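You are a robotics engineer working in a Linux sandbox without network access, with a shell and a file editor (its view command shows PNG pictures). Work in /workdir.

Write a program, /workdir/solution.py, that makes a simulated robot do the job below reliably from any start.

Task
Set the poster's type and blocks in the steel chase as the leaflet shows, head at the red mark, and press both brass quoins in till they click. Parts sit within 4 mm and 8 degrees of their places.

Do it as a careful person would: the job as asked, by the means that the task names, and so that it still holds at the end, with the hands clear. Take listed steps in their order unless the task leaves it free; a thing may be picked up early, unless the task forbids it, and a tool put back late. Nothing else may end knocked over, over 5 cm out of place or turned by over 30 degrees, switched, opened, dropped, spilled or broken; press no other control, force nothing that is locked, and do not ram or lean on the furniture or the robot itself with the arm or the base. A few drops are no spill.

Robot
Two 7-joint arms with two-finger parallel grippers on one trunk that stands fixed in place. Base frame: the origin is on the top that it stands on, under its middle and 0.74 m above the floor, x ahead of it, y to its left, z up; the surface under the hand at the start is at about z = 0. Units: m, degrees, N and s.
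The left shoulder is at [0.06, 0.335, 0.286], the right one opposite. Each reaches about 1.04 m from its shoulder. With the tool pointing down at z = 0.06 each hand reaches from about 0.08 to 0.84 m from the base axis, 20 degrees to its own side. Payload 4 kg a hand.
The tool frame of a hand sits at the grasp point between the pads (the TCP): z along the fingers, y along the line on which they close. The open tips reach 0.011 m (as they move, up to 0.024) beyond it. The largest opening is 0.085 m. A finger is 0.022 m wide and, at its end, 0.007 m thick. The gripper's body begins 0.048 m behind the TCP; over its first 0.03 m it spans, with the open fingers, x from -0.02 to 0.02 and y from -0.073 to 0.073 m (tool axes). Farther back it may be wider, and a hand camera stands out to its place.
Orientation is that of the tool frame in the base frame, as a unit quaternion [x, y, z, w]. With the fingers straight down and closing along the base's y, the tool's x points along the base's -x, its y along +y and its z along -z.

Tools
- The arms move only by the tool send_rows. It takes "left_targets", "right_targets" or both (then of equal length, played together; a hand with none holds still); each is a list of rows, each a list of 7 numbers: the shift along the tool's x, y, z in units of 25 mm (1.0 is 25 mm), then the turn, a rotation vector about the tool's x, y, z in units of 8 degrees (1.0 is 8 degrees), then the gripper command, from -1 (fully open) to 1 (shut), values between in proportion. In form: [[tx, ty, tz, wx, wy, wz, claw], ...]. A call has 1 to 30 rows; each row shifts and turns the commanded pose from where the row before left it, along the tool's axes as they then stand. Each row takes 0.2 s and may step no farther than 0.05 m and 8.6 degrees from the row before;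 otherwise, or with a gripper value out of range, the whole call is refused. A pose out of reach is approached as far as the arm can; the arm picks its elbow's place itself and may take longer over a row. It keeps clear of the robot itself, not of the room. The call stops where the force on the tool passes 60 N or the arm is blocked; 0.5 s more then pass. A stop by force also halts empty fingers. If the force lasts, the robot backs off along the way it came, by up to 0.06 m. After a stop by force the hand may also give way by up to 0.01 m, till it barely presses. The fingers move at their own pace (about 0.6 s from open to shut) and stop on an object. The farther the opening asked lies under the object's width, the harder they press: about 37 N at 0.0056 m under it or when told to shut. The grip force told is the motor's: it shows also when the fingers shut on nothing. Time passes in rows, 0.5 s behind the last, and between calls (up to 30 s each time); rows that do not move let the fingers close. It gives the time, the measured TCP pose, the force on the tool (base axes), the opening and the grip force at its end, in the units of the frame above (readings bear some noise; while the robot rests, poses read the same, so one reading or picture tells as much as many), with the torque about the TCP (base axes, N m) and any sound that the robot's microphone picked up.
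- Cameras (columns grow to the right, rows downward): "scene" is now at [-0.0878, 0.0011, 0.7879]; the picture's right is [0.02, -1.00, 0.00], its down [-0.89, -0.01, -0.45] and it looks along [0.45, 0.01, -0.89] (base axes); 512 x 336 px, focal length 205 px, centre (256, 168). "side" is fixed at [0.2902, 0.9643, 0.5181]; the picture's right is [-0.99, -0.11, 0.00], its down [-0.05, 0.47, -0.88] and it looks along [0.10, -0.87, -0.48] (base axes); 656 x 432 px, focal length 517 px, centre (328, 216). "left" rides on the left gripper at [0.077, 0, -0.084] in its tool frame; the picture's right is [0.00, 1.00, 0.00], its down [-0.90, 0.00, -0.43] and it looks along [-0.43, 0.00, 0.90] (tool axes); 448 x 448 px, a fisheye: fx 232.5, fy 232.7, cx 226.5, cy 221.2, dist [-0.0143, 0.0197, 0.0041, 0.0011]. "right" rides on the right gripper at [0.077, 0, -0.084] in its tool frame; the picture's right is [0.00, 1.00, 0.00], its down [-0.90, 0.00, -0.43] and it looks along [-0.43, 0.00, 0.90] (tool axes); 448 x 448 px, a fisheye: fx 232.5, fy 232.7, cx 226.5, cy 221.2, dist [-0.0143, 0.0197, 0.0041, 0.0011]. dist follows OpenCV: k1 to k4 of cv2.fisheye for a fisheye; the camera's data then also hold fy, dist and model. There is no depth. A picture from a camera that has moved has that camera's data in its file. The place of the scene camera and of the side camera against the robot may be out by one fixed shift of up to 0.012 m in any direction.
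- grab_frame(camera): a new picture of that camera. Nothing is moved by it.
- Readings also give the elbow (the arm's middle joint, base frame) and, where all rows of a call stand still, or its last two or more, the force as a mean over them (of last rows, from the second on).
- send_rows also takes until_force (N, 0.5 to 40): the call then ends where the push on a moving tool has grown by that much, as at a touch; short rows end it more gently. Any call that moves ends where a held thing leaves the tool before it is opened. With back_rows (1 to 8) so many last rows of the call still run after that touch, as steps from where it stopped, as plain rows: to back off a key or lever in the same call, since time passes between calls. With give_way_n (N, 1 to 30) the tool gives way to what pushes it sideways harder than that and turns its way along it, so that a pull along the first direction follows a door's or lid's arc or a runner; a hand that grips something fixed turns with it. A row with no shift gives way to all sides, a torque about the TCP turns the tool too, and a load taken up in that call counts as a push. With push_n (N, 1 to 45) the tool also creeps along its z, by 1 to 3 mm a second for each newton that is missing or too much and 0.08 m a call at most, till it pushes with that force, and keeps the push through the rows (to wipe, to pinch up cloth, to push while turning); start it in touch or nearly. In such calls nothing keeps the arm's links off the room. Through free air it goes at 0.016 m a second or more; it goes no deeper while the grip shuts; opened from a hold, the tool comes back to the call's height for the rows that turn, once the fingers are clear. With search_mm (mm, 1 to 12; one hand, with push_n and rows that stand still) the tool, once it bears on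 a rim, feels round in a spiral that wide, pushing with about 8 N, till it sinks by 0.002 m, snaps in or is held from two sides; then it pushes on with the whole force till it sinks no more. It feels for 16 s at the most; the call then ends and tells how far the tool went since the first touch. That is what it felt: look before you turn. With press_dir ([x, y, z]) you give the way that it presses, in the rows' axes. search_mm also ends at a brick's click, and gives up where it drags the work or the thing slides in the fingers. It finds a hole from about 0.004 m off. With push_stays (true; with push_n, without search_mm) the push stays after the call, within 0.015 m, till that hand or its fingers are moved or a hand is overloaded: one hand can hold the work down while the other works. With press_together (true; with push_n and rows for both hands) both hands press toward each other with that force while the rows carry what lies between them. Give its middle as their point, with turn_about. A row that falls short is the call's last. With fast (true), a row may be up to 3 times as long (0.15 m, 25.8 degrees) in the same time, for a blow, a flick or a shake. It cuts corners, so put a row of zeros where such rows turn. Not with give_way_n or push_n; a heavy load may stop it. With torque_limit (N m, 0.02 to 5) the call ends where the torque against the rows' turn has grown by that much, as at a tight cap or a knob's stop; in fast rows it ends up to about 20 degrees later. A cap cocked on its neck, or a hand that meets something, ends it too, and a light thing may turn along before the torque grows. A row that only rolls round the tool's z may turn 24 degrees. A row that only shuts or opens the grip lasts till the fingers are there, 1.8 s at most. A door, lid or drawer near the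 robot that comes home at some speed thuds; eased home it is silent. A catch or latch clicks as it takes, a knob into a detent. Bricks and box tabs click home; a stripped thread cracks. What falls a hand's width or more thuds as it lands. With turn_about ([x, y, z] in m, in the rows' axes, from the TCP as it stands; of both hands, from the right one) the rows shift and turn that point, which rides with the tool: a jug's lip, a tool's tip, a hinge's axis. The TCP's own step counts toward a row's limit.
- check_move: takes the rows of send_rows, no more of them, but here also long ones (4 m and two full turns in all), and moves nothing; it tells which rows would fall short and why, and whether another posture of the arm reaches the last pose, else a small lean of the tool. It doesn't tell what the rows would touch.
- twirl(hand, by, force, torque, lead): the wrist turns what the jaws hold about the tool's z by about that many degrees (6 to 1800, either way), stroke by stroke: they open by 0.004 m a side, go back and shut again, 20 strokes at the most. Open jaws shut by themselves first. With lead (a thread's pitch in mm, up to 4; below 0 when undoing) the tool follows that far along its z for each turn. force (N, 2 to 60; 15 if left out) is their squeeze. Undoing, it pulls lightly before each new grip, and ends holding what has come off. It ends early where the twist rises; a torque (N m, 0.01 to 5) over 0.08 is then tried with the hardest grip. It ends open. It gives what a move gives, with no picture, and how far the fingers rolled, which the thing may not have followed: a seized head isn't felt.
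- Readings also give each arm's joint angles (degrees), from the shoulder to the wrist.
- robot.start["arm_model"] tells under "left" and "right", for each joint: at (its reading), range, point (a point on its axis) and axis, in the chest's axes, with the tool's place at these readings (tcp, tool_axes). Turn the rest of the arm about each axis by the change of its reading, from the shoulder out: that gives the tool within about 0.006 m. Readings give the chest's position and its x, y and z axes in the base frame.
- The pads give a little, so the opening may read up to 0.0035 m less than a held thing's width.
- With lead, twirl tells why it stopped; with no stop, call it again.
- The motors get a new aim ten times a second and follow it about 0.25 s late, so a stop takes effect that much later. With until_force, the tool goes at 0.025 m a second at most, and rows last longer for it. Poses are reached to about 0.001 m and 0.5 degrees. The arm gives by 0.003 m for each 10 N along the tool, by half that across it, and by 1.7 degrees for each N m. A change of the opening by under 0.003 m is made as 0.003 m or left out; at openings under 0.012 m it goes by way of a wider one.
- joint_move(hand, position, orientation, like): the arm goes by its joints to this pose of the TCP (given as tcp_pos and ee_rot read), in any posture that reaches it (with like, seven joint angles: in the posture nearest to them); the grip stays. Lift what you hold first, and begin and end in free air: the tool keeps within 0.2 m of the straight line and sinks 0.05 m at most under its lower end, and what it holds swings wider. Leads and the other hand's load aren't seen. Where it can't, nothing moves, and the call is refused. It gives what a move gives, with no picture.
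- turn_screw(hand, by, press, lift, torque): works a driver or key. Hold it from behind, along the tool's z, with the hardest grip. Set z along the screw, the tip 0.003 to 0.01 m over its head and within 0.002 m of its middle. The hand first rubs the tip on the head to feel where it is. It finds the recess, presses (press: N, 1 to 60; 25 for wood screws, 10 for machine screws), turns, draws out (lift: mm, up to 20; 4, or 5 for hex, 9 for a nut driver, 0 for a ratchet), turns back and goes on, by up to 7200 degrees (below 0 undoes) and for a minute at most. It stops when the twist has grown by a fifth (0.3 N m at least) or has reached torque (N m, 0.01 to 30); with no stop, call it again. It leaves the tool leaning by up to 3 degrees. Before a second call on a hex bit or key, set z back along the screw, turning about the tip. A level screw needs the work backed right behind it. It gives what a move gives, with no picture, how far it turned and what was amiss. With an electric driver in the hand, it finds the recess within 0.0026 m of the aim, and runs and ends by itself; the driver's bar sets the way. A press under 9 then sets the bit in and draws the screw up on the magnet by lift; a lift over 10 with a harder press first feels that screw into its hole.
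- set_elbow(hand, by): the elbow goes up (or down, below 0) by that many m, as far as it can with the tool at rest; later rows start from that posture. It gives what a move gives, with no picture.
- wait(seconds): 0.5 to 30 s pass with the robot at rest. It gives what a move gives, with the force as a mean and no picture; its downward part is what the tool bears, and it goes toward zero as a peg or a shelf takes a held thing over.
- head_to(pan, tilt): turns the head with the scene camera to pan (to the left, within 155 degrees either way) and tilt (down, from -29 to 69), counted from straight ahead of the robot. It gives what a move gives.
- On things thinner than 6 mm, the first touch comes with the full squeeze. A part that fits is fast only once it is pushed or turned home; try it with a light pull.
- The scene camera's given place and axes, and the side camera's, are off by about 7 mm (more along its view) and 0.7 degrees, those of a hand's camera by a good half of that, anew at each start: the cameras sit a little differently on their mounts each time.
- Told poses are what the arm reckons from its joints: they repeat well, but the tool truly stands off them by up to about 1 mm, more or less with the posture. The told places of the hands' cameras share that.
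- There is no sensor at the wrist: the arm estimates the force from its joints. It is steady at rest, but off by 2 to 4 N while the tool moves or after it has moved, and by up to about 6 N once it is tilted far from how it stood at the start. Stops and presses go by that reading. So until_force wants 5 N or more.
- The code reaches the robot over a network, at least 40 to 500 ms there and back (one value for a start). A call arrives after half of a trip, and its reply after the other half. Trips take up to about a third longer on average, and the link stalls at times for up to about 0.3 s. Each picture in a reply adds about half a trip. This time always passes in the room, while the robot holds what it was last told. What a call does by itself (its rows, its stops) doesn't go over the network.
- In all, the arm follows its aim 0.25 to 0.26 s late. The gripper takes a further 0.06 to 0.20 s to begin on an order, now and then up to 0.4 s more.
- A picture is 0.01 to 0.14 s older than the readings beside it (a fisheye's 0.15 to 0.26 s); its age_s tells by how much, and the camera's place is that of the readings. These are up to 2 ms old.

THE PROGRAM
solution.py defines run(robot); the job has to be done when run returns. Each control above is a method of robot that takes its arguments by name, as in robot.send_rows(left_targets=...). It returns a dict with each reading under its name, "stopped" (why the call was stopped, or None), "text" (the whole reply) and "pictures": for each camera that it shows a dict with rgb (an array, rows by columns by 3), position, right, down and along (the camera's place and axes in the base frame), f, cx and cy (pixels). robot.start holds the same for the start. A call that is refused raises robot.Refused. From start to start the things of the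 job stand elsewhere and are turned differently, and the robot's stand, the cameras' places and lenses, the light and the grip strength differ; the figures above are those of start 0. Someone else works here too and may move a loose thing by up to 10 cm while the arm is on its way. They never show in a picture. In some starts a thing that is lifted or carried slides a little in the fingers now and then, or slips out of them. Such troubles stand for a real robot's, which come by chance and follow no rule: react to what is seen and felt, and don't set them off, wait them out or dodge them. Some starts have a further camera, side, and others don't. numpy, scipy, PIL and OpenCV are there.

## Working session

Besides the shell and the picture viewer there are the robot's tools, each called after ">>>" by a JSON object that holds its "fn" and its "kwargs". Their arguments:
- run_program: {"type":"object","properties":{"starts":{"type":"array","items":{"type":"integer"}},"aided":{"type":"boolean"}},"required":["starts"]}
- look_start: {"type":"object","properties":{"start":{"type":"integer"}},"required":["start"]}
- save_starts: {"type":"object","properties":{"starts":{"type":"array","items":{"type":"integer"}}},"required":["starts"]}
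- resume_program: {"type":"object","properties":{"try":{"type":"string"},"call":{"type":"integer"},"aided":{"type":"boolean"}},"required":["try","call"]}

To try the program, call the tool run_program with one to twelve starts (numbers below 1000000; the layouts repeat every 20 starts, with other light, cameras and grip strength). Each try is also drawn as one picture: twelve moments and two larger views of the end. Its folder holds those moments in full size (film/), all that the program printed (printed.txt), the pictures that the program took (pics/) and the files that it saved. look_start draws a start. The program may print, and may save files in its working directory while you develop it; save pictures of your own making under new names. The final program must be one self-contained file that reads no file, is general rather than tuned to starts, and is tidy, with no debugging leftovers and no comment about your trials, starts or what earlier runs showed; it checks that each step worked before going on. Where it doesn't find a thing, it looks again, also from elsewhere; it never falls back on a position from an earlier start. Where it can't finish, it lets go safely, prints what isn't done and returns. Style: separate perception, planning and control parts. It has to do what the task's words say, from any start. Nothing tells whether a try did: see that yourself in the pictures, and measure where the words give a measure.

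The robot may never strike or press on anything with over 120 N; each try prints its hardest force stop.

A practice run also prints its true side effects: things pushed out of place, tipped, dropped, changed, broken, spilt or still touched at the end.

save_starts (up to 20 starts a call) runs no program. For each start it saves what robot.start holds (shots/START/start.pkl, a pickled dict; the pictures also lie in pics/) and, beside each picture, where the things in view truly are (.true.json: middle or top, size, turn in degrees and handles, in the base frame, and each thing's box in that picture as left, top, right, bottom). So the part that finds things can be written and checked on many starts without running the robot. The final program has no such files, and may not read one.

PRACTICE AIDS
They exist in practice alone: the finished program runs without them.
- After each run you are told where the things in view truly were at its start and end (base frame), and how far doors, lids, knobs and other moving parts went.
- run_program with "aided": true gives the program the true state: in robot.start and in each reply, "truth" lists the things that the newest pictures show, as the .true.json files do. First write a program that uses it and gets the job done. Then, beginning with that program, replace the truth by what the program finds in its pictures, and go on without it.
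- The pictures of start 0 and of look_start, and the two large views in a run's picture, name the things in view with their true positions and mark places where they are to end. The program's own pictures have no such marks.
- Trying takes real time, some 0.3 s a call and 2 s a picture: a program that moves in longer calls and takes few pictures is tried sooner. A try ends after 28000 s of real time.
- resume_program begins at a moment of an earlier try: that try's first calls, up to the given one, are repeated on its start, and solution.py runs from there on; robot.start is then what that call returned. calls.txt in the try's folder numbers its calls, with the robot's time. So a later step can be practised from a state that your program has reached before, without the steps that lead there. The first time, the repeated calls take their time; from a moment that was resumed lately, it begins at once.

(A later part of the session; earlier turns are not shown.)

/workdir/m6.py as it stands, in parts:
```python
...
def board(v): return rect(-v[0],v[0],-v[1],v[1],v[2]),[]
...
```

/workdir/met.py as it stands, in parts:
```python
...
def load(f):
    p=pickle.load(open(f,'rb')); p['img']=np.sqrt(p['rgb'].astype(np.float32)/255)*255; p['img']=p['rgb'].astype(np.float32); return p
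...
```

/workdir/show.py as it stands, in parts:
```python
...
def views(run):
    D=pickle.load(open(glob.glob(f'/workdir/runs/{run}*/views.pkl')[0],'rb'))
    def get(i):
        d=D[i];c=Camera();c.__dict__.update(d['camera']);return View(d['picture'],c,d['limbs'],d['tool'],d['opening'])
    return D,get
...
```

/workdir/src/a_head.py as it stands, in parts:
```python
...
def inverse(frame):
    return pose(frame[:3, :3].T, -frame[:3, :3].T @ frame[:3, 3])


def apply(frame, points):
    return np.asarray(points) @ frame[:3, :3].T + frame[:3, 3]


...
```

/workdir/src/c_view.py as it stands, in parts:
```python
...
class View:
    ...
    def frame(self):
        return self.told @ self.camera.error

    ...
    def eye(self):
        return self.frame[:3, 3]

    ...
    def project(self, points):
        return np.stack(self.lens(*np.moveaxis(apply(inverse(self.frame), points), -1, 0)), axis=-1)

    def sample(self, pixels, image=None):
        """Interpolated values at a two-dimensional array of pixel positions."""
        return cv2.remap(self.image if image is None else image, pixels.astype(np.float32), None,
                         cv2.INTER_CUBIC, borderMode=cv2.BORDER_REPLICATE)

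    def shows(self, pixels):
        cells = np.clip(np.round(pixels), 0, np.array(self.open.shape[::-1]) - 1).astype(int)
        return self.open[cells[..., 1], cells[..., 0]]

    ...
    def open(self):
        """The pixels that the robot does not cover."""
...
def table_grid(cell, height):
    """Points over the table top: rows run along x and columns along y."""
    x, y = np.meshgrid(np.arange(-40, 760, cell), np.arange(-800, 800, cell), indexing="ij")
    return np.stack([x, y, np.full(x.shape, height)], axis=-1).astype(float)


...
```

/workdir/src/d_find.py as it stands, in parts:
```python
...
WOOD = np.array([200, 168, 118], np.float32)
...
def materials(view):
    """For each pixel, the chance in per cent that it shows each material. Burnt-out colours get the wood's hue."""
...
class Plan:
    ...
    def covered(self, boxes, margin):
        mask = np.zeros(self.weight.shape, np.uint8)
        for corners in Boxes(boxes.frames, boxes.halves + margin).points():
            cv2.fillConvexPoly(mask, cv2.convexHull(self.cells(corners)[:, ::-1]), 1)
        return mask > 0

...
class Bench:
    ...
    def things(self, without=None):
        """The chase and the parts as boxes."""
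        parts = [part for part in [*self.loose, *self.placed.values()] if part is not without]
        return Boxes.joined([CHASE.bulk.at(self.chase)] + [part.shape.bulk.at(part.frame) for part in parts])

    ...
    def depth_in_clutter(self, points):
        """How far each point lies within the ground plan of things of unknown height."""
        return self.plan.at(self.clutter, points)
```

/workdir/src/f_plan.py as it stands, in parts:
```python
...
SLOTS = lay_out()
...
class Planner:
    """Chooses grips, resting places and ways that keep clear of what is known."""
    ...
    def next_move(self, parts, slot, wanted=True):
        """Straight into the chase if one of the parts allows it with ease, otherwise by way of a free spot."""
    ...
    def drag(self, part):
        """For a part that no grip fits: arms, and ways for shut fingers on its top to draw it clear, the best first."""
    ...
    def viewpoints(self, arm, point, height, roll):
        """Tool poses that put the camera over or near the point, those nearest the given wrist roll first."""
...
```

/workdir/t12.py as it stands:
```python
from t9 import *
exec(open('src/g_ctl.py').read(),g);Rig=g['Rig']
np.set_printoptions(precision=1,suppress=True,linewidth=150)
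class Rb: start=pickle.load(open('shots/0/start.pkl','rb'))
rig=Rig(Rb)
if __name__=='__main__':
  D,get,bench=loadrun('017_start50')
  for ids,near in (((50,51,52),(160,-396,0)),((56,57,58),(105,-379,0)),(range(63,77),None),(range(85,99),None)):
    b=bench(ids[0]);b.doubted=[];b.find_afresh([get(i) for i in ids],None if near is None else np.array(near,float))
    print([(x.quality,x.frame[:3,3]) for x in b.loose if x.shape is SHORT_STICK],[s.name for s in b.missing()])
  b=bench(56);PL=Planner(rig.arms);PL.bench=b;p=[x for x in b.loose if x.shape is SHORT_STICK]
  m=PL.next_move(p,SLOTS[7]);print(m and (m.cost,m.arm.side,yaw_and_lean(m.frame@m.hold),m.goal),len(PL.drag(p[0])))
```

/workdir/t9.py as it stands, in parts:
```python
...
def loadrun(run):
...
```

```bash
cd /workdir && sed -n 71,365p src/f_plan.py; sed -n 622,640p runs/037_start204/calls.txt
```

```text
# ---- Choosing grips and ways ----

# `hold` is the tool's pose in the frame of the part, which lies at `frame`; `goal` is where the part
# is put down to be taken afresh, or None if it goes into the chase.
Move = namedtuple("Move", "cost arm part frame hold width opening goal")
HOVER, CARRY_HEIGHT, SIDE_ROOM, LET_GO = 45.0, 50.0, 3.0, 5.0
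CHANCY = 400.0  # The cost of a pose that may or may not be clear of clutter.
QUARTER_TURNS = [pose(rotation) for rotation in Rotation.create_group("O").as_matrix().round()]


def hold_at(tip, width, spin=0, pitch=0):
    """The tool's pose with the finger tips, that far apart, round the given point."""
    return shift(*tip) @ turn(pitch * Y) @ turn(spin * Z) @ DOWN @ shift(z=-tip_reach(width))


def pad_offset(shape):
    """How far right of the part's middle a finger has to be to pass the neighbour on the left."""
    return max(PAD_HALF_WIDTH + 2 - shape.half[0], 0)


def seating_holds(slot):
    """Holds from head to foot that keep the pads clear of the part's neighbours, each with its cost."""
    (_, right), (_, head), (_, top) = slot.shape.spans[-1]
    aside, height = pad_offset(slot.shape), top - (7.5 if slot.shape.is_quoin else 10)
    if near_foot(slot) or (slot.closes and aside):
        height = max(height, CHASE.rim + 1.5 - slot.shape.half[2] - 6 * slot.shape.is_stick)
    for spin, pitch in itertools.product((0, 180), (0,) if right < 16 else (0, -14, 14)):
        yield abs(pitch) / 2, hold_at((aside, 0, height + abs(pitch) / 12), 2 * head, spin, pitch), 2 * head


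@functools.lru_cache(maxsize=None)
def staging_holds(shape, up, sign, tipping):
    """Holds that carry a part as it lies, with one of its axes up, or tip it a quarter turn toward upright."""
    holds = []
    for axes in QUARTER_TURNS:
        (width, length, height), face = np.abs(shape.half @ axes[:3, :3]), axes[2, :3]
        if axes[up, 2] * sign <= 0 or 2 * length > WIDE_OPEN - 8 or (face[1] and shape.is_quoin):
            continue
        if tipping:
            slants = [(side, side * pitch, 0) for side in (-1, 1) for pitch in (35, 45, 55)
                      if side == face[0] or face[2] < 0]
        else:
            slants = [(0, pitch, 0) for pitch in (0, -15, 15, -30, 30, -42, 42, -53, 53)]
            slants += [(0, 0, -14), (0, 0, 14), (-1, 0, 0), (1, 0, 0)]
        for (side, pitch, askew), depth in itertools.product(slants, (11, 6)):
            lean = math.radians(abs(pitch))
            z = max(height - depth, PAD_HALF_WIDTH * math.sin(lean) + 2.2 - height)
            x = max(width - depth, PAD_HALF_WIDTH * math.cos(lean) + 2.2 - width) if tipping else 5 + width / 4
            hold = axes @ turn(askew * X) @ hold_at((side * x, 0, z), 2 * length, 0, pitch)
            posture = turn(-90 * side * tipping * Y) @ inverse(axes)
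            if hand_body(2 * length + 10).at(settled(shape, posture, 0) @ hold).points()[..., 2].min() > 0.4:
                cost = abs(pitch) / 10 + abs(askew) + 11 - depth + 6 * abs(side) * (not tipping)
                holds.append((cost, hold, 2 * length, posture))
    return holds


class Planner:
    """Chooses grips, resting places and ways that keep clear of what is known."""

    def __init__(self, arms):
        self.arms, self.bench, self.tried = arms, None, []

    def room(self, body, obstacles):
        """The gap round a body; clutter counts as a steep heap."""
        points = body.points(3)
        heap = np.minimum(1.9 * self.bench.depth_in_clutter(points) + 25, 290)
        return min(body.gap(obstacles, 12), (points[..., 2] - heap).min())

    def overhangs(self, body):
        """Whether the body would meet the clutter if that had tall, upright sides."""
        points = body.points(3)
        return ((self.bench.depth_in_clutter(points) > -10) & (points[..., 2] < 125)).any()

    def risk(self, arm, tool, openings, obstacles):
        """The cost of having the hand at this pose, or infinity where it cannot be."""
        hover = tool @ shift(z=-HOVER)
        if not (arm.reach.allows(tool) and arm.reach.allows(hover)):
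            return math.inf
        bodies = [hand_body(opening).at(tool) for opening in openings] + [hand_body(openings[0]).at(hover)]
        room = min(self.room(body, obstacles) for body in bodies)
        if room < 1:
            return math.inf
        return 6 / room + CHANCY * any(map(self.overhangs, bodies)) + arm.reach.effort(tool)

    def grasp(self, arm, part, frame, hold, width, obstacles, cost):
        """The move that comes round the part with the fingers well apart or, failing that, only just."""
        for earlier in (move.frame @ move.hold for move in self.tried[-12:] if move.arm is arm):
            if np.linalg.norm(arm.reach.wrist(earlier) - arm.reach.wrist(frame @ hold)) < 25:
                cost += 20 if apart(earlier, frame @ hold)[1] < 10 else 10
        for opening, dearer in ((min(width + 15, WIDE_OPEN), 0), (width + 8, 5)):
            risk = self.risk(arm, frame @ hold, (opening, width), obstacles)
            if risk < math.inf:
                return [Move(cost + dearer + risk + 3 * arm.parked, arm, part, frame, hold, width, opening, None)]
        return []

    def count_try(self, move):
        """Notes the move as tried; returns how often its part has now been gone for where it lies."""
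        self.tried.append(move)
        return sum(each.part.shape is move.part.shape and apart(each.frame, move.frame)[0] < 8 for each in self.tried)

    def seaters(self, slot):
        """The arms that can bring a part to the slot, each with a cost, a hold and that hold's width."""
        seat = self.bench.chase @ shift(*slot.place)
        for arm, (cost, hold, width) in itertools.product(self.arms, seating_holds(slot)):
            if all(arm.reach.allows(seat @ shift(0, -back) @ hold) for back in (0, farthest_back(slot))):
                yield arm, cost + (arm.reach.roll(seat @ hold) / 85) ** 4, hold, width

    def seating_moves(self, part, slot, obstacles):
        """Grasps of an upright part with which it can go straight into the chase."""
        seat = self.bench.chase @ shift(*slot.place)
        for (arm, cost, hold, width), frame in itertools.product(self.seaters(slot), equal_poses(part)):
            effort = cost + np.sum(np.divide(apart(frame, seat), (100, 60)))
            yield from self.grasp(arm, part, levelled(part.shape, frame), hold, width, obstacles, effort)

    def handiest(self, tools):
        """The arm that best gets to these poses, and the poses, turned half round if that suits it."""
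        options = [(arm, [tool @ turn(spin * Z) for tool in tools]) for arm in self.arms for spin in (0, 180)]
        return min(options, key=lambda each: (not all(map(each[0].reach.allows, each[1])), each[0].parked,
                                              apart(each[0].aim, each[1][0])[1]))

    def staging_grasps(self, part, arms, obstacles, tipping):
        """Grasps for putting the part down elsewhere, each with the posture that it then has."""
        frame = levelled(part.shape, part.frame)
        up = np.argmax(np.abs(frame[2, :3]))
        for cost, hold, width, posture in staging_holds(part.shape, up, np.sign(frame[2, up]), tipping):
            for arm in arms:
                for move in self.grasp(arm, part, frame, hold, width, obstacles, cost):
                    yield move, posture

    def outlook(self, part, slot, arm, obstacles):
        """The cost of the best grasp that would take the part on from where it lies."""
        if is_upright(part):
            return min((move.cost for move in self.seating_moves(part, slot, obstacles)), default=math.inf)
        costs = [move.cost for move, _ in self.staging_grasps(part, [arm], obstacles, True)]
        return 42 * round(1 - part.frame[2, 2]) + min(costs, default=math.inf)

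    def resting_spots(self, part, slot, arm):
        """The points on the board that are roomy and easy to reach, each with its cost."""
        things, radius = self.bench.things(part), np.hypot(*part.shape.half[:2])
        x, y = self.bench.board_half - radius - 8
        spots, next_arms = [], {seater[0] for seater in self.seaters(slot)} or {arm}
        lattice = list(itertools.product(np.linspace(-x, x, 29), np.linspace(-y, y, 9), [BOARD_TOP]))
        for spot in apply(self.bench.board, lattice):
            room = Boxes(shift(*spot)[None], np.array([[0, 0, 60]])).gap(things, radius + 45) - radius
            if room > 5:
                strain = (arm.reach.strain(spot) + min(other.reach.strain(spot) for other in next_arms)) / 2
                ways = np.linalg.norm(spot - part.frame[:3, 3]) + np.linalg.norm(spot - self.bench.chase[:3, 3])
                spots.append((120 / room + strain + ways / 120, spot))
        return sorted(spots, key=lambda each: each[0])[:24:2]

    def with_goal(self, move, posture, slot, spots):
        """The move completed by the best place and turn for putting the part down in this posture."""
        part, obstacles, options = move.part, self.bench.obstacles(move.part), []
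        for (cost, spot), yaw in itertools.product(spots, range(0, 360, 24)):
            goal = settled(part.shape, shift(*spot) @ turn(yaw * Z) @ posture, BOARD_TOP + 0.6)
            cost += self.risk(move.arm, goal @ move.hold, (move.width + 10,), obstacles)
            if cost < math.inf:
                options.append((cost + apart(move.frame @ move.hold, goal @ move.hold)[1] / 60, goal))
        best = move._replace(cost=math.inf)
        for cost, goal in sorted(options, key=lambda each: each[0])[:60]:
            if move.cost + cost + (8 if goal[2, 2] > 0.8 else 55) < best.cost:
                cost += move.cost + self.outlook(part._replace(frame=goal), slot, move.arm, obstacles)
                best = move._replace(cost=cost, goal=goal) if cost < best.cost else best
        return best

    def rerouted(self, move, hold, slot):
        """The move for a part that has swung into this hold: to a spot that suits it, or else as the hand meant to."""
        as_meant = settled(move.part.shape, move.goal @ move.hold @ inverse(hold), BOARD_TOP + 0.6)
        spots = self.resting_spots(move.part, slot, move.arm)
        return self.with_goal(move._replace(hold=hold, goal=as_meant), pose(move.goal[:3, :3]), slot, spots)

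    def staging_moves(self, part, slot, tipping):
        """Moves that put the part down on a free spot where it can be taken better."""
        spots = {arm: self.resting_spots(part, slot, arm) for arm in self.arms}
        grasps = self.staging_grasps(part, self.arms, self.bench.obstacles(part), tipping)
        for move, posture in sorted(grasps, key=lambda each: each[0].cost)[:12]:
            move = self.with_goal(move, posture, slot, spots[move.arm])
            if move.cost < math.inf:
                yield move

    def next_move(self, parts, slot, wanted=True):
        """Straight into the chase if one of the parts allows it with ease, otherwise by way of a free spot."""
        moves = [move for part in filter(is_upright, parts) if wanted
                 for move in self.seating_moves(part, slot, self.bench.obstacles(part))]
        for tipping, part in itertools.product((True, False), parts):
            if not any(move.cost < (30 if move.goal is None else 60) for move in moves):
                moves += itertools.islice(self.staging_moves(part, slot, tipping), 3)
        return min(moves, key=lambda move: move.cost, default=None)

    def way_out(self, part):
        """The short, level shift that takes the part toward the open without running into anything."""
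        obstacles, body, middle = self.bench.obstacles(part), part.shape.bulk.at(part.frame), part.frame[:3, 3]
        standing = obstacles.only(obstacles.points()[..., 2].max(1) > 13)

        def gain(step):
            inward = step @ unit(self.bench.chase[:3, 3] - middle)
            off_clutter = min(-self.bench.depth_in_clutter(middle + step), 130)
            bump = min(body.at(shift(*step / 3)).gap(standing), 0)
            return body.at(shift(*step)).gap(standing, 25) + 0.3 * (inward + off_clutter) + 3 * bump

        return max((apply(turn(angle * Z), 25 * X) for angle in range(0, 360, 15)), key=gain)

    def drag(self, part):
        """For a part that no grip fits: arms, and ways for shut fingers on its top to draw it clear, the best first."""
        obstacles, body, way = self.bench.obstacles(part), part.shape.bulk.at(part.frame), self.way_out(part)
        top, options = shift(*part.frame[:2, 3] - 3 * unit(way[:2]), body.points()[..., 2].max()), []
        for arm, yaw, pitch in itertools.product(self.arms, range(0, 360, 20), (0, -20, 20, -35, 35, -48, 48)):
            start = top @ turn(yaw * Z) @ hold_at(0 * Z, 0, 0, pitch) @ shift(np.sign(pitch) * PAD_HALF_WIDTH)
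            risk = sum(self.risk(arm, shift(*step + 2 * Z) @ start, (0,), obstacles) for step in (0, way))
            if risk < math.inf:
                options.append((abs(pitch) + risk, arm, start, way))
        return [option[1:] for option in sorted(options, key=lambda each: each[0])]

    def release_point(self, slot, hold, width):
        """How far short of its slot, and how high, the fingers have room to let the part go; None if nowhere."""
        earlier = [each.shape.bulk.at(shift(*each.place) @ shift(-1.5)) for each in SLOTS[:SLOTS.index(slot)]]
        around = Boxes.joined([self.bench.fixtures] + [part.shape.bulk.at(part.frame) for part in self.bench.loose])
        obstacles = Boxes.joined([CHASE.bulk, around.at(inverse(self.bench.chase))] + earlier)
        seat, farthest = shift(*slot.place), farthest_back(slot)
        body = Boxes.joined([hand_body(width), hand_body(width + LET_GO)]).at(hold)
        for lift in np.arange(0.6, 1 if slot.shape.is_quoin else 12):
            for back in np.linspace(min(farthest, 11), farthest, 9):
                if body.at(seat @ shift(0, -back, lift)).gap(obstacles, 3) > 0.5:
                    return min(back + 1, farthest), lift
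        return None

    def pushes(self, part, slot):
        """Start and end poses of the shut fingers for each push that brings the part home; None without room."""
        error, (width, length, height) = misfit(part, slot, self.bench.chase), part.shape.half
        seat, skew = self.bench.chase @ shift(*slot.place), abs(math.sin(math.radians(error[5])))
        over_rim, margin, strokes = CHASE.rim + 0.5 - height, 5 + PAD_HALF_WIDTH * skew, []
        if error[0] > 2.2 and not slot.closes:
            reach = width + PAD_HALF_WIDTH
            strokes.append([(error[0] + reach + margin, error[1], over_rim), (reach, error[1], over_rim)])
        aside, reach = pad_offset(part.shape), length + PAD_THICKNESS
        under_top = height - (2.7 if part.shape.relief else 4)
        tip = over_rim if part.shape.is_stick and near_foot(slot, error[1]) else under_top
        strokes.append([(aside, error[1] - reach - margin, tip), (aside, 0.6 - reach, tip)])
        strokes = [[seat @ hold_at(point, 0) for point in stroke] for stroke in strokes]
        things = self.bench.things(part)
        return strokes if all(hand_body(0).at(start).gap(things, 3) > -1 for start, _ in strokes) else None

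    def lookout(self, move):
        """Where the hand checks on the part: just short of the grasp, or upright if the camera would be too low."""
        hover, middle = move.frame @ move.hold @ shift(z=-HOVER), move.frame[:3, 3]
        if unit(apply(hover, CAMERA_PLACE) - middle)[2] > 0.6:
            return hover
        upright = tool_pose(middle + 75 * Z, yaw_and_lean(hover)[0])
        return upright if self.risk(move.arm, upright, (move.opening,), self.bench.fixtures) < CHANCY else hover

    def ways(self, arm, end, load=None):
        """Clear paths for the tool: up to carrying height, across, and down again."""
        body = hand_body(arm.asked_opening if load is None else round(arm.opening))
        body = body if load is None else Boxes.joined([body, load])
        obstacles = self.bench.obstacles() if self.bench else None
        for higher, bow, turning in itertools.product((0, 45, 85, 150, 220), (0, 130), ((0, 1), (0.6, 1), (0, 0.4))):
            first, last = (shift(z=max(CARRY_HEIGHT + higher - body.at(tool).points()[..., 2].min(), 0)) @ tool
                           for tool in (arm.aim, end))
            across = arm.reach.sweep(first, last, arm.roll, turning, bow)
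            passing = (body.at(tool) for tool in across[:-1])
            if not self.bench or all(self.room(each, obstacles) > 4 and not self.overhangs(each) for each in passing):
                yield straight(arm.aim, first) + across + straight(last, end)

    def viewpoints(self, arm, point, height, roll):
        """Tool poses that put the camera over or near the point, those nearest the given wrist roll first."""
        above, poses = np.array([max(point[0], arm.reach.shoulder[0]), point[1], height]), []
        outward = unit((above - arm.reach.shoulder) * (1, 1, 0))
        eyes = [(0, above)] + [(farther, above + farther * way) for farther in (50, 100) for way in (outward, X)]
        for (farther, eye), yaw in itertools.product(eyes, range(0, 360, 15)):
            tool = tool_pose(eye, yaw) @ shift(*-CAMERA_PLACE)
            if arm.reach.allows(tool):
                squint = np.linalg.norm(swing(tool[:3, :3] @ CAMERA_AXIS, point * (1, 1, 0) - eye))
                poses.append((abs(arm.reach.roll(tool) - roll) + 3 * farther + 20 * max(squint - 40, 0), tool))
        for _, tool in sorted(poses, key=lambda each: each[0]):
            if not self.bench or self.room(hand_body(WIDE_OPEN).at(tool), self.bench.fixtures) > 10:
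                yield tool


def entry(slot, back, lift, room=SIDE_ROOM, trial=0):
    """The part's poses, from its slot, on the way in: down, then left against its neighbour.

    A part that closes a line finds its neighbour with the left end lowered while the right end
    is still above the rim, and only then sinks. A quoin goes down the middle of its gap."""
    if slot.shape.is_quoin:
        aside = (0, -0.9, 0.9)[trial]
        return [shift(0, aside, 19), shift(0, aside, 8), shift(0, -0.5, 4)]
    if not slot.closes:
        return [shift(room, -back, 27), shift(room, -back, lift + 0.5), shift(-0.3, -back, lift)]
    right, firmer = CHASE.rim + 4.5, -0.7 * trial
    left = min(slot.beside - 4.5, right)
    middle, slope = (left + right) / 2, turn(-Y * math.degrees((right - left) / (2 * slot.shape.half[0])))
    sloping = [shift(x, -back, z) @ slope for x, z in ((room, 27), (room, middle), (firmer - 0.5, middle))]
    return sloping + [shift(firmer - 0.2, -back, max(min(left, 8), lift)), shift(firmer + 0.4, -back, lift)]


622 1149.7 s send_rows
623 1151.8 s send_rows
624 1153.9 s send_rows
625 1155.4 s send_rows
626 1156.6 s send_rows
627 1157.2 s check_move
628 1161.6 s send_rows
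629 1162.0 s grab_frame
630 1162.9 s check_move
631 1164.8 s send_rows
632 1165.2 s grab_frame
633 1166.1 s check_move
634 1168.1 s send_rows
635 1168.4 s grab_frame
636 1169.4 s check_move
637 1171.3 s send_rows
638 1171.6 s grab_frame
639 1172.5 s check_move
640 1174.4 s send_rows
```

```bash
cd /workdir && cat > t47.py <<'E'
from t12 import *
from PIL import Image
D,get,bench=loadrun('037_start204');print(len(D),[(i,d['call']) for i,d in enumerate(D)][-4:])
b=bench(len(D)-1);PL=Planner(rig.arms);PL.bench=b
for p in b.loose:
    print(p.shape.name,p.quality,p.frame[:3,3],p.frame[2,:3],round(b.depth_in_clutter(p.frame[:3,3])))
    m=PL.next_move([p],SLOTS[18]);print(m and (round(m.cost),m.arm.side),len(PL.drag(p)))
    for a in rig.arms: print(a.side,len(list(PL.viewpoints(a,p.frame[:3,3],215,0))))
vs=[get(k) for k in range(1,19) if D[k]['tool'] is not None];grid=table_grid(2,8);S=0;W=0
for v in vs:
    px=v.project(grid);st=(v.eye[2]-8)/np.linalg.norm(v.eye-grid,axis=2);w=v.shows(px)*st**12;S=S+w[...,None]*v.sample(px);W=W+w
im=np.clip(S/(W[...,None]+1e-12),0,255).astype(np.uint8);im[abs(b.clutter)<2.5]=(255,0,0)
Image.fromarray(im[::-1,::-1]).resize((1600,800)).save('/tmp/v.png')
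E
python3 t47.py
```

```text
147 [(143, 707), (144, 710), (145, 713), (146, 716)]
quoin 0.6783145019463377 [ 352.6 -416.2   12.3] [0.2 1.  0. ] -10
None 0
left 0
right 49
```

View /tmp/v.png

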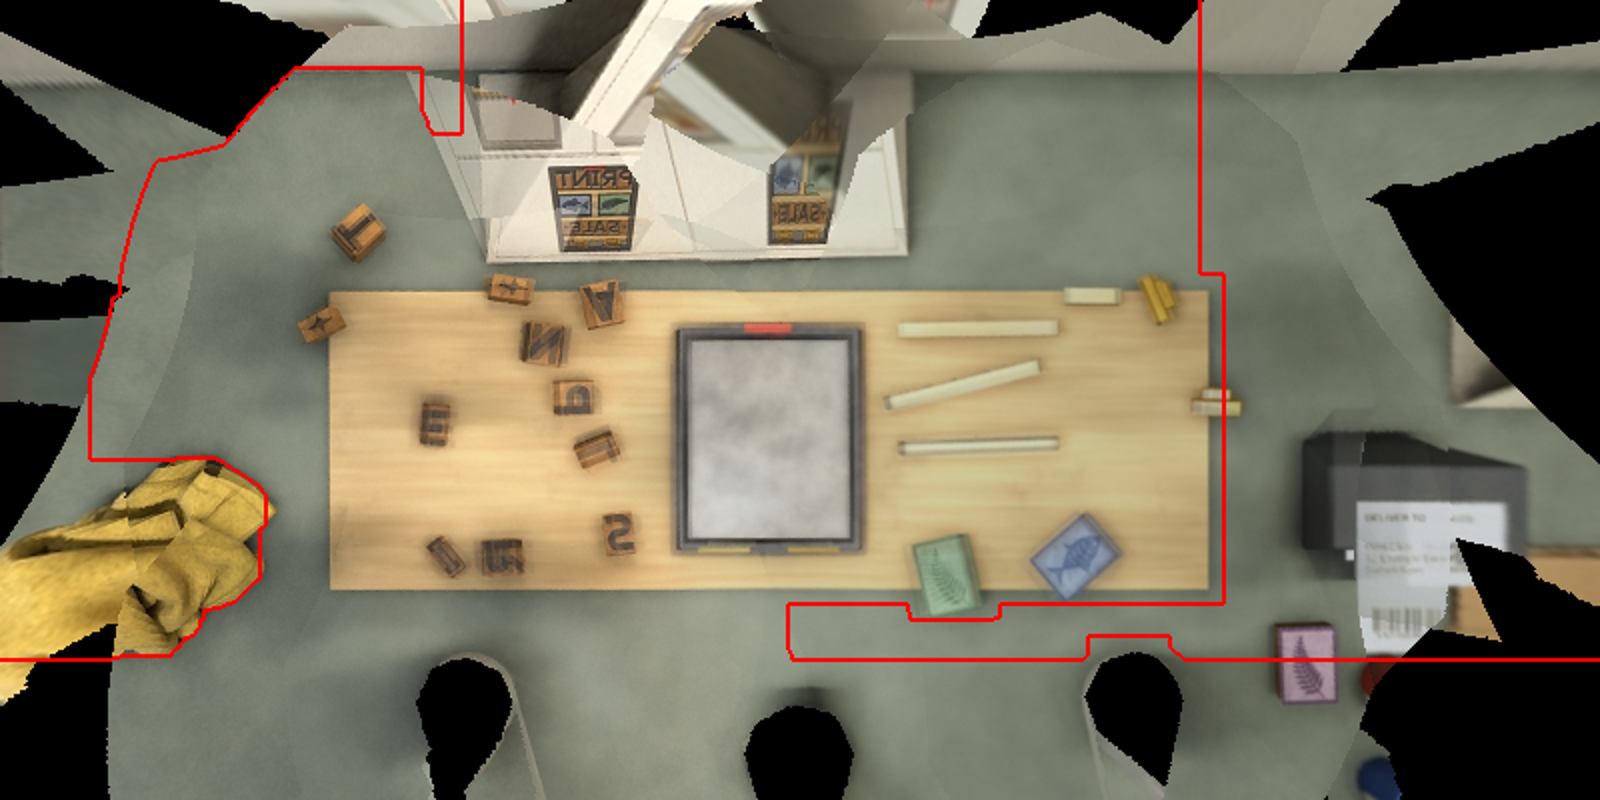

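```bash
cd /workdir && cat > t48.py <<'E'
from t12 import *
np.set_printoptions(precision=3)
by={}
for f in sorted(glob.glob('runs/*/bench.pkl')):
    run=f.split('/')[1]
    if int(run[:3])<17: continue
    B=pickle.load(open(f,'rb'));e=np.unpackbits(B['explained']).reshape(-1,800)>0;e=np.vstack([np.ones((400-len(e),800),bool),e])
    loc=np.abs(apply(inverse(B['board']),table_grid(2,8)))[...,:2]-B['board_half'];band=(loc.max(2)>18)&(loc.max(2)<70)
    by.setdefault(int(run.split('start')[1])%20,[]).append(f"{run.split('start')[1]}:{100*(~e[band]).mean():.0f}")
for k in sorted(by):print(k,*by[k])
for f in sorted(glob.glob('runs/037*/views.pkl')):
    run=f.split('/')[1];D,get,bench=loadrun(run);b=bench(20);grid=table_grid(4,0)
    loc=np.abs(apply(inverse(b.board),grid))[...,:2]-b.board_half;pts=grid[(loc.max(2)>18)&(loc.max(2)<70)&(grid[...,0]<b.board[0,3]+b.board_half[0])]
    for ks in (range(1,10),range(10,19)):
        L=[];M=[]
        for k in ks:
            v=get(k);px=v.project(pts);ok=v.shows(px)&((v.eye[2])/np.linalg.norm(v.eye-pts,axis=1)>.7)
            if ok.sum()<10: continue
            c=np.median(v.sample(px[None])[0][ok],axis=0);r,g_,bl=np.log((c/v.camera.wood*WOOD+10)/(WOOD[1]+10));L.append((r-g_,g_-bl,g_))
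            M.append(materials(v)[px[ok,1].round().astype(int),px[ok,0].round().astype(int)].mean(0))
        print(run,v.camera.wood.round(),np.mean(L,0),np.std(L,0),np.mean(M,0).round().astype(int))
E
python3 t48.py; grep -n "MATERIALS" src/b_things.py src/a_head.py
```

```text
0 60:1 80:0 100:1
1 81:0 101:1
2 62:1 82:1 102:1
3 43:1 83:0 83:1
4 44:1 84:1 104:0 204:30 204:29
5 45:6 45:6 85:1 105:1
6 46:1 86:1 6:0
7 47:1 87:0
8 68:0 68:0 88:1
9 49:1 89:0
10 50:1 50:1 90:1 310:0
11 51:1 91:0 91:0
12 52:0 52:1 92:0 152:0 12:1
13 53:1 53:1 93:0 213:0
14 54:1 94:0 154:1
15 55:5 55:0 95:0 115:0 155:0
16 56:1 96:1 16:1
17 57:1 97:1
18 58:0 98:0
19 59:1 59:1 99:1 139:1 159:0 179:1 139:0 139:1 139:1
037_start12 [209. 173. 122.] [-0.038  0.122 -0.296] [0.004 0.005 0.044] [69 21  1  1  3  0  3  1  0]
037_start12 [185. 152. 106.] [-0.05   0.111 -0.298] [0.004 0.005 0.098] [81 13  1  1  1  0  3  0  0]
037_start16 [191. 162. 115.] [-0.038  0.118 -0.259] [0.004 0.004 0.039] [69 25  1  1  2  0  2  0  0]
037_start16 [185. 151. 100.] [-0.052  0.104 -0.349] [0.002 0.002 0.11 ] [72 16  4  3  2  0  2  0  0]
037_start204 [205. 184. 132.] [ 0.01   0.142 -0.286] [0.002 0.002 0.051] [28 66  0  2  2  0  1  0  0]
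037_start204 [257. 209. 143.] [-0.052  0.09  -0.331] [0.006 0.006 0.087] [75 11  2  2  5  1  2  0  3]
037_start213 [216. 177. 124.] [-0.044  0.112 -0.293] [0.004 0.005 0.057] [78 12  0  1  1  3  3  1  0]
037_start213 [205. 171. 120.] [-0.053  0.097 -0.328] [0.003 0.007 0.1  ] [79 12  2  1  1  1  2  0  0]
037_start310 [276. 219. 153.] [-0.05  0.1  -0.25] [0.002 0.004 0.052] [75  7  1  1 13  0  3  0 10]
037_start310 [223. 185. 130.] [-0.051  0.103 -0.318] [0.003 0.008 0.103] [79 14  1  1  1  0  2  0  0]
037_start6 [264. 219. 152.] [-0.046  0.098 -0.286] [0.003 0.005 0.066] [75  8  0  1 10  1  3  1  7]
037_start6 [244. 210. 144.] [-0.053  0.094 -0.346] [0.004 0.004 0.107] [74  9  3  2  8  1  3  0  5]
src/b_things.py:5:TABLE, PAPER, BROWN, INK, PALE, BLUE, GREEN, BRASS, GLARE = MATERIALS = range(9)
```

```bash
cd /workdir && cat > t49.py <<'E'
from t12 import *
from PIL import Image
np.set_printoptions(precision=3)
rows=[]
for run,ks in (('037_start204',(1,2,3,5,8)),('037_start213',(1,2,3,5,8))):
    D,get,bench=loadrun(run);b=bench(20);grid=table_grid(4,8)
    loc=np.abs(apply(inverse(b.board),grid))[...,:2]-b.board_half;pts=grid[(loc.max(2)<-8)&~b.plan.covered(b.things(),14)[::2,::2]]
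    for k in ks:
        v=get(k);px=v.project(pts);ok=v.shows(px);c=v.sample(px[None],cv2.blur(v.image,(3,3)))[0][ok];c=c[np.argsort(c[:,1])]
        print(run,k,np.percentile(cv2.blur(v.image,(3,3)),99.9,axis=(0,1)).round(),*[f'{np.median(x,0).round().astype(int)}{np.median(x[:,0]/x[:,1]):.2f}/{np.median(x[:,1]/x[:,2]):.2f}' for x in np.array_split(c,8)[1::2]])
    rows.append(np.hstack([D[k]['picture']['rgb'] for k in ks[:4]]))
    print(np.max([np.percentile(cv2.blur(d['picture']['rgb'],(3,3)),99.9,axis=(0,1)) for d in D if d['camera'] is D[1]['camera']],0))
Image.fromarray(np.vstack(rows)).resize((1344,672)).save('/tmp/v.png')
E
python3 t49.py
```

```text
037_start204 1 [213. 213. 194.] [191 163 113]1.17/1.46 [199 173 120]1.15/1.44 [205 183 130]1.12/1.41 [210 195 143]1.08/1.36
037_start204 2 [213. 216. 214.] [178 151 103]1.18/1.47 [199 174 122]1.14/1.44 [204 182 129]1.12/1.41 [209 194 142]1.08/1.36
037_start204 3 [212. 215. 217.] [180 154 105]1.18/1.47 [203 182 129]1.12/1.41 [207 190 138]1.09/1.37 [210 196 144]1.07/1.36
037_start204 5 [217. 219. 220.] [194 167 117]1.16/1.43 [209 188 135]1.11/1.39 [211 194 142]1.09/1.37 [213 204 155]1.04/1.32
037_start204 8 [218. 220. 206.] [204 182 130]1.13/1.40 [209 190 138]1.10/1.38 [211 195 143]1.08/1.36 [212 200 150]1.06/1.34
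[236.    237.    238.297]
037_start213 1 [242. 208. 185.] [185 151 105]1.23/1.44 [197 161 113]1.22/1.43 [208 170 120]1.22/1.42 [219 180 128]1.21/1.41
037_start213 2 [255. 240. 230.] [214 175 122]1.23/1.44 [231 188 130]1.23/1.44 [236 193 135]1.22/1.43 [243 199 142]1.21/1.41
037_start213 3 [254. 248. 241.] [190 155 106]1.22/1.45 [206 170 119]1.22/1.43 [218 179 126]1.22/1.42 [226 187 133]1.21/1.40
037_start213 5 [255. 236. 229.] [186 153 105]1.22/1.45 [217 178 126]1.22/1.42 [225 185 132]1.22/1.41 [238 198 142]1.20/1.39
037_start213 8 [255. 255. 254.] [215 177 125]1.22/1.41 [232 191 135]1.22/1.42 [236 195 139]1.21/1.41 [241 201 145]1.19/1.39
[255. 255. 255.]
```

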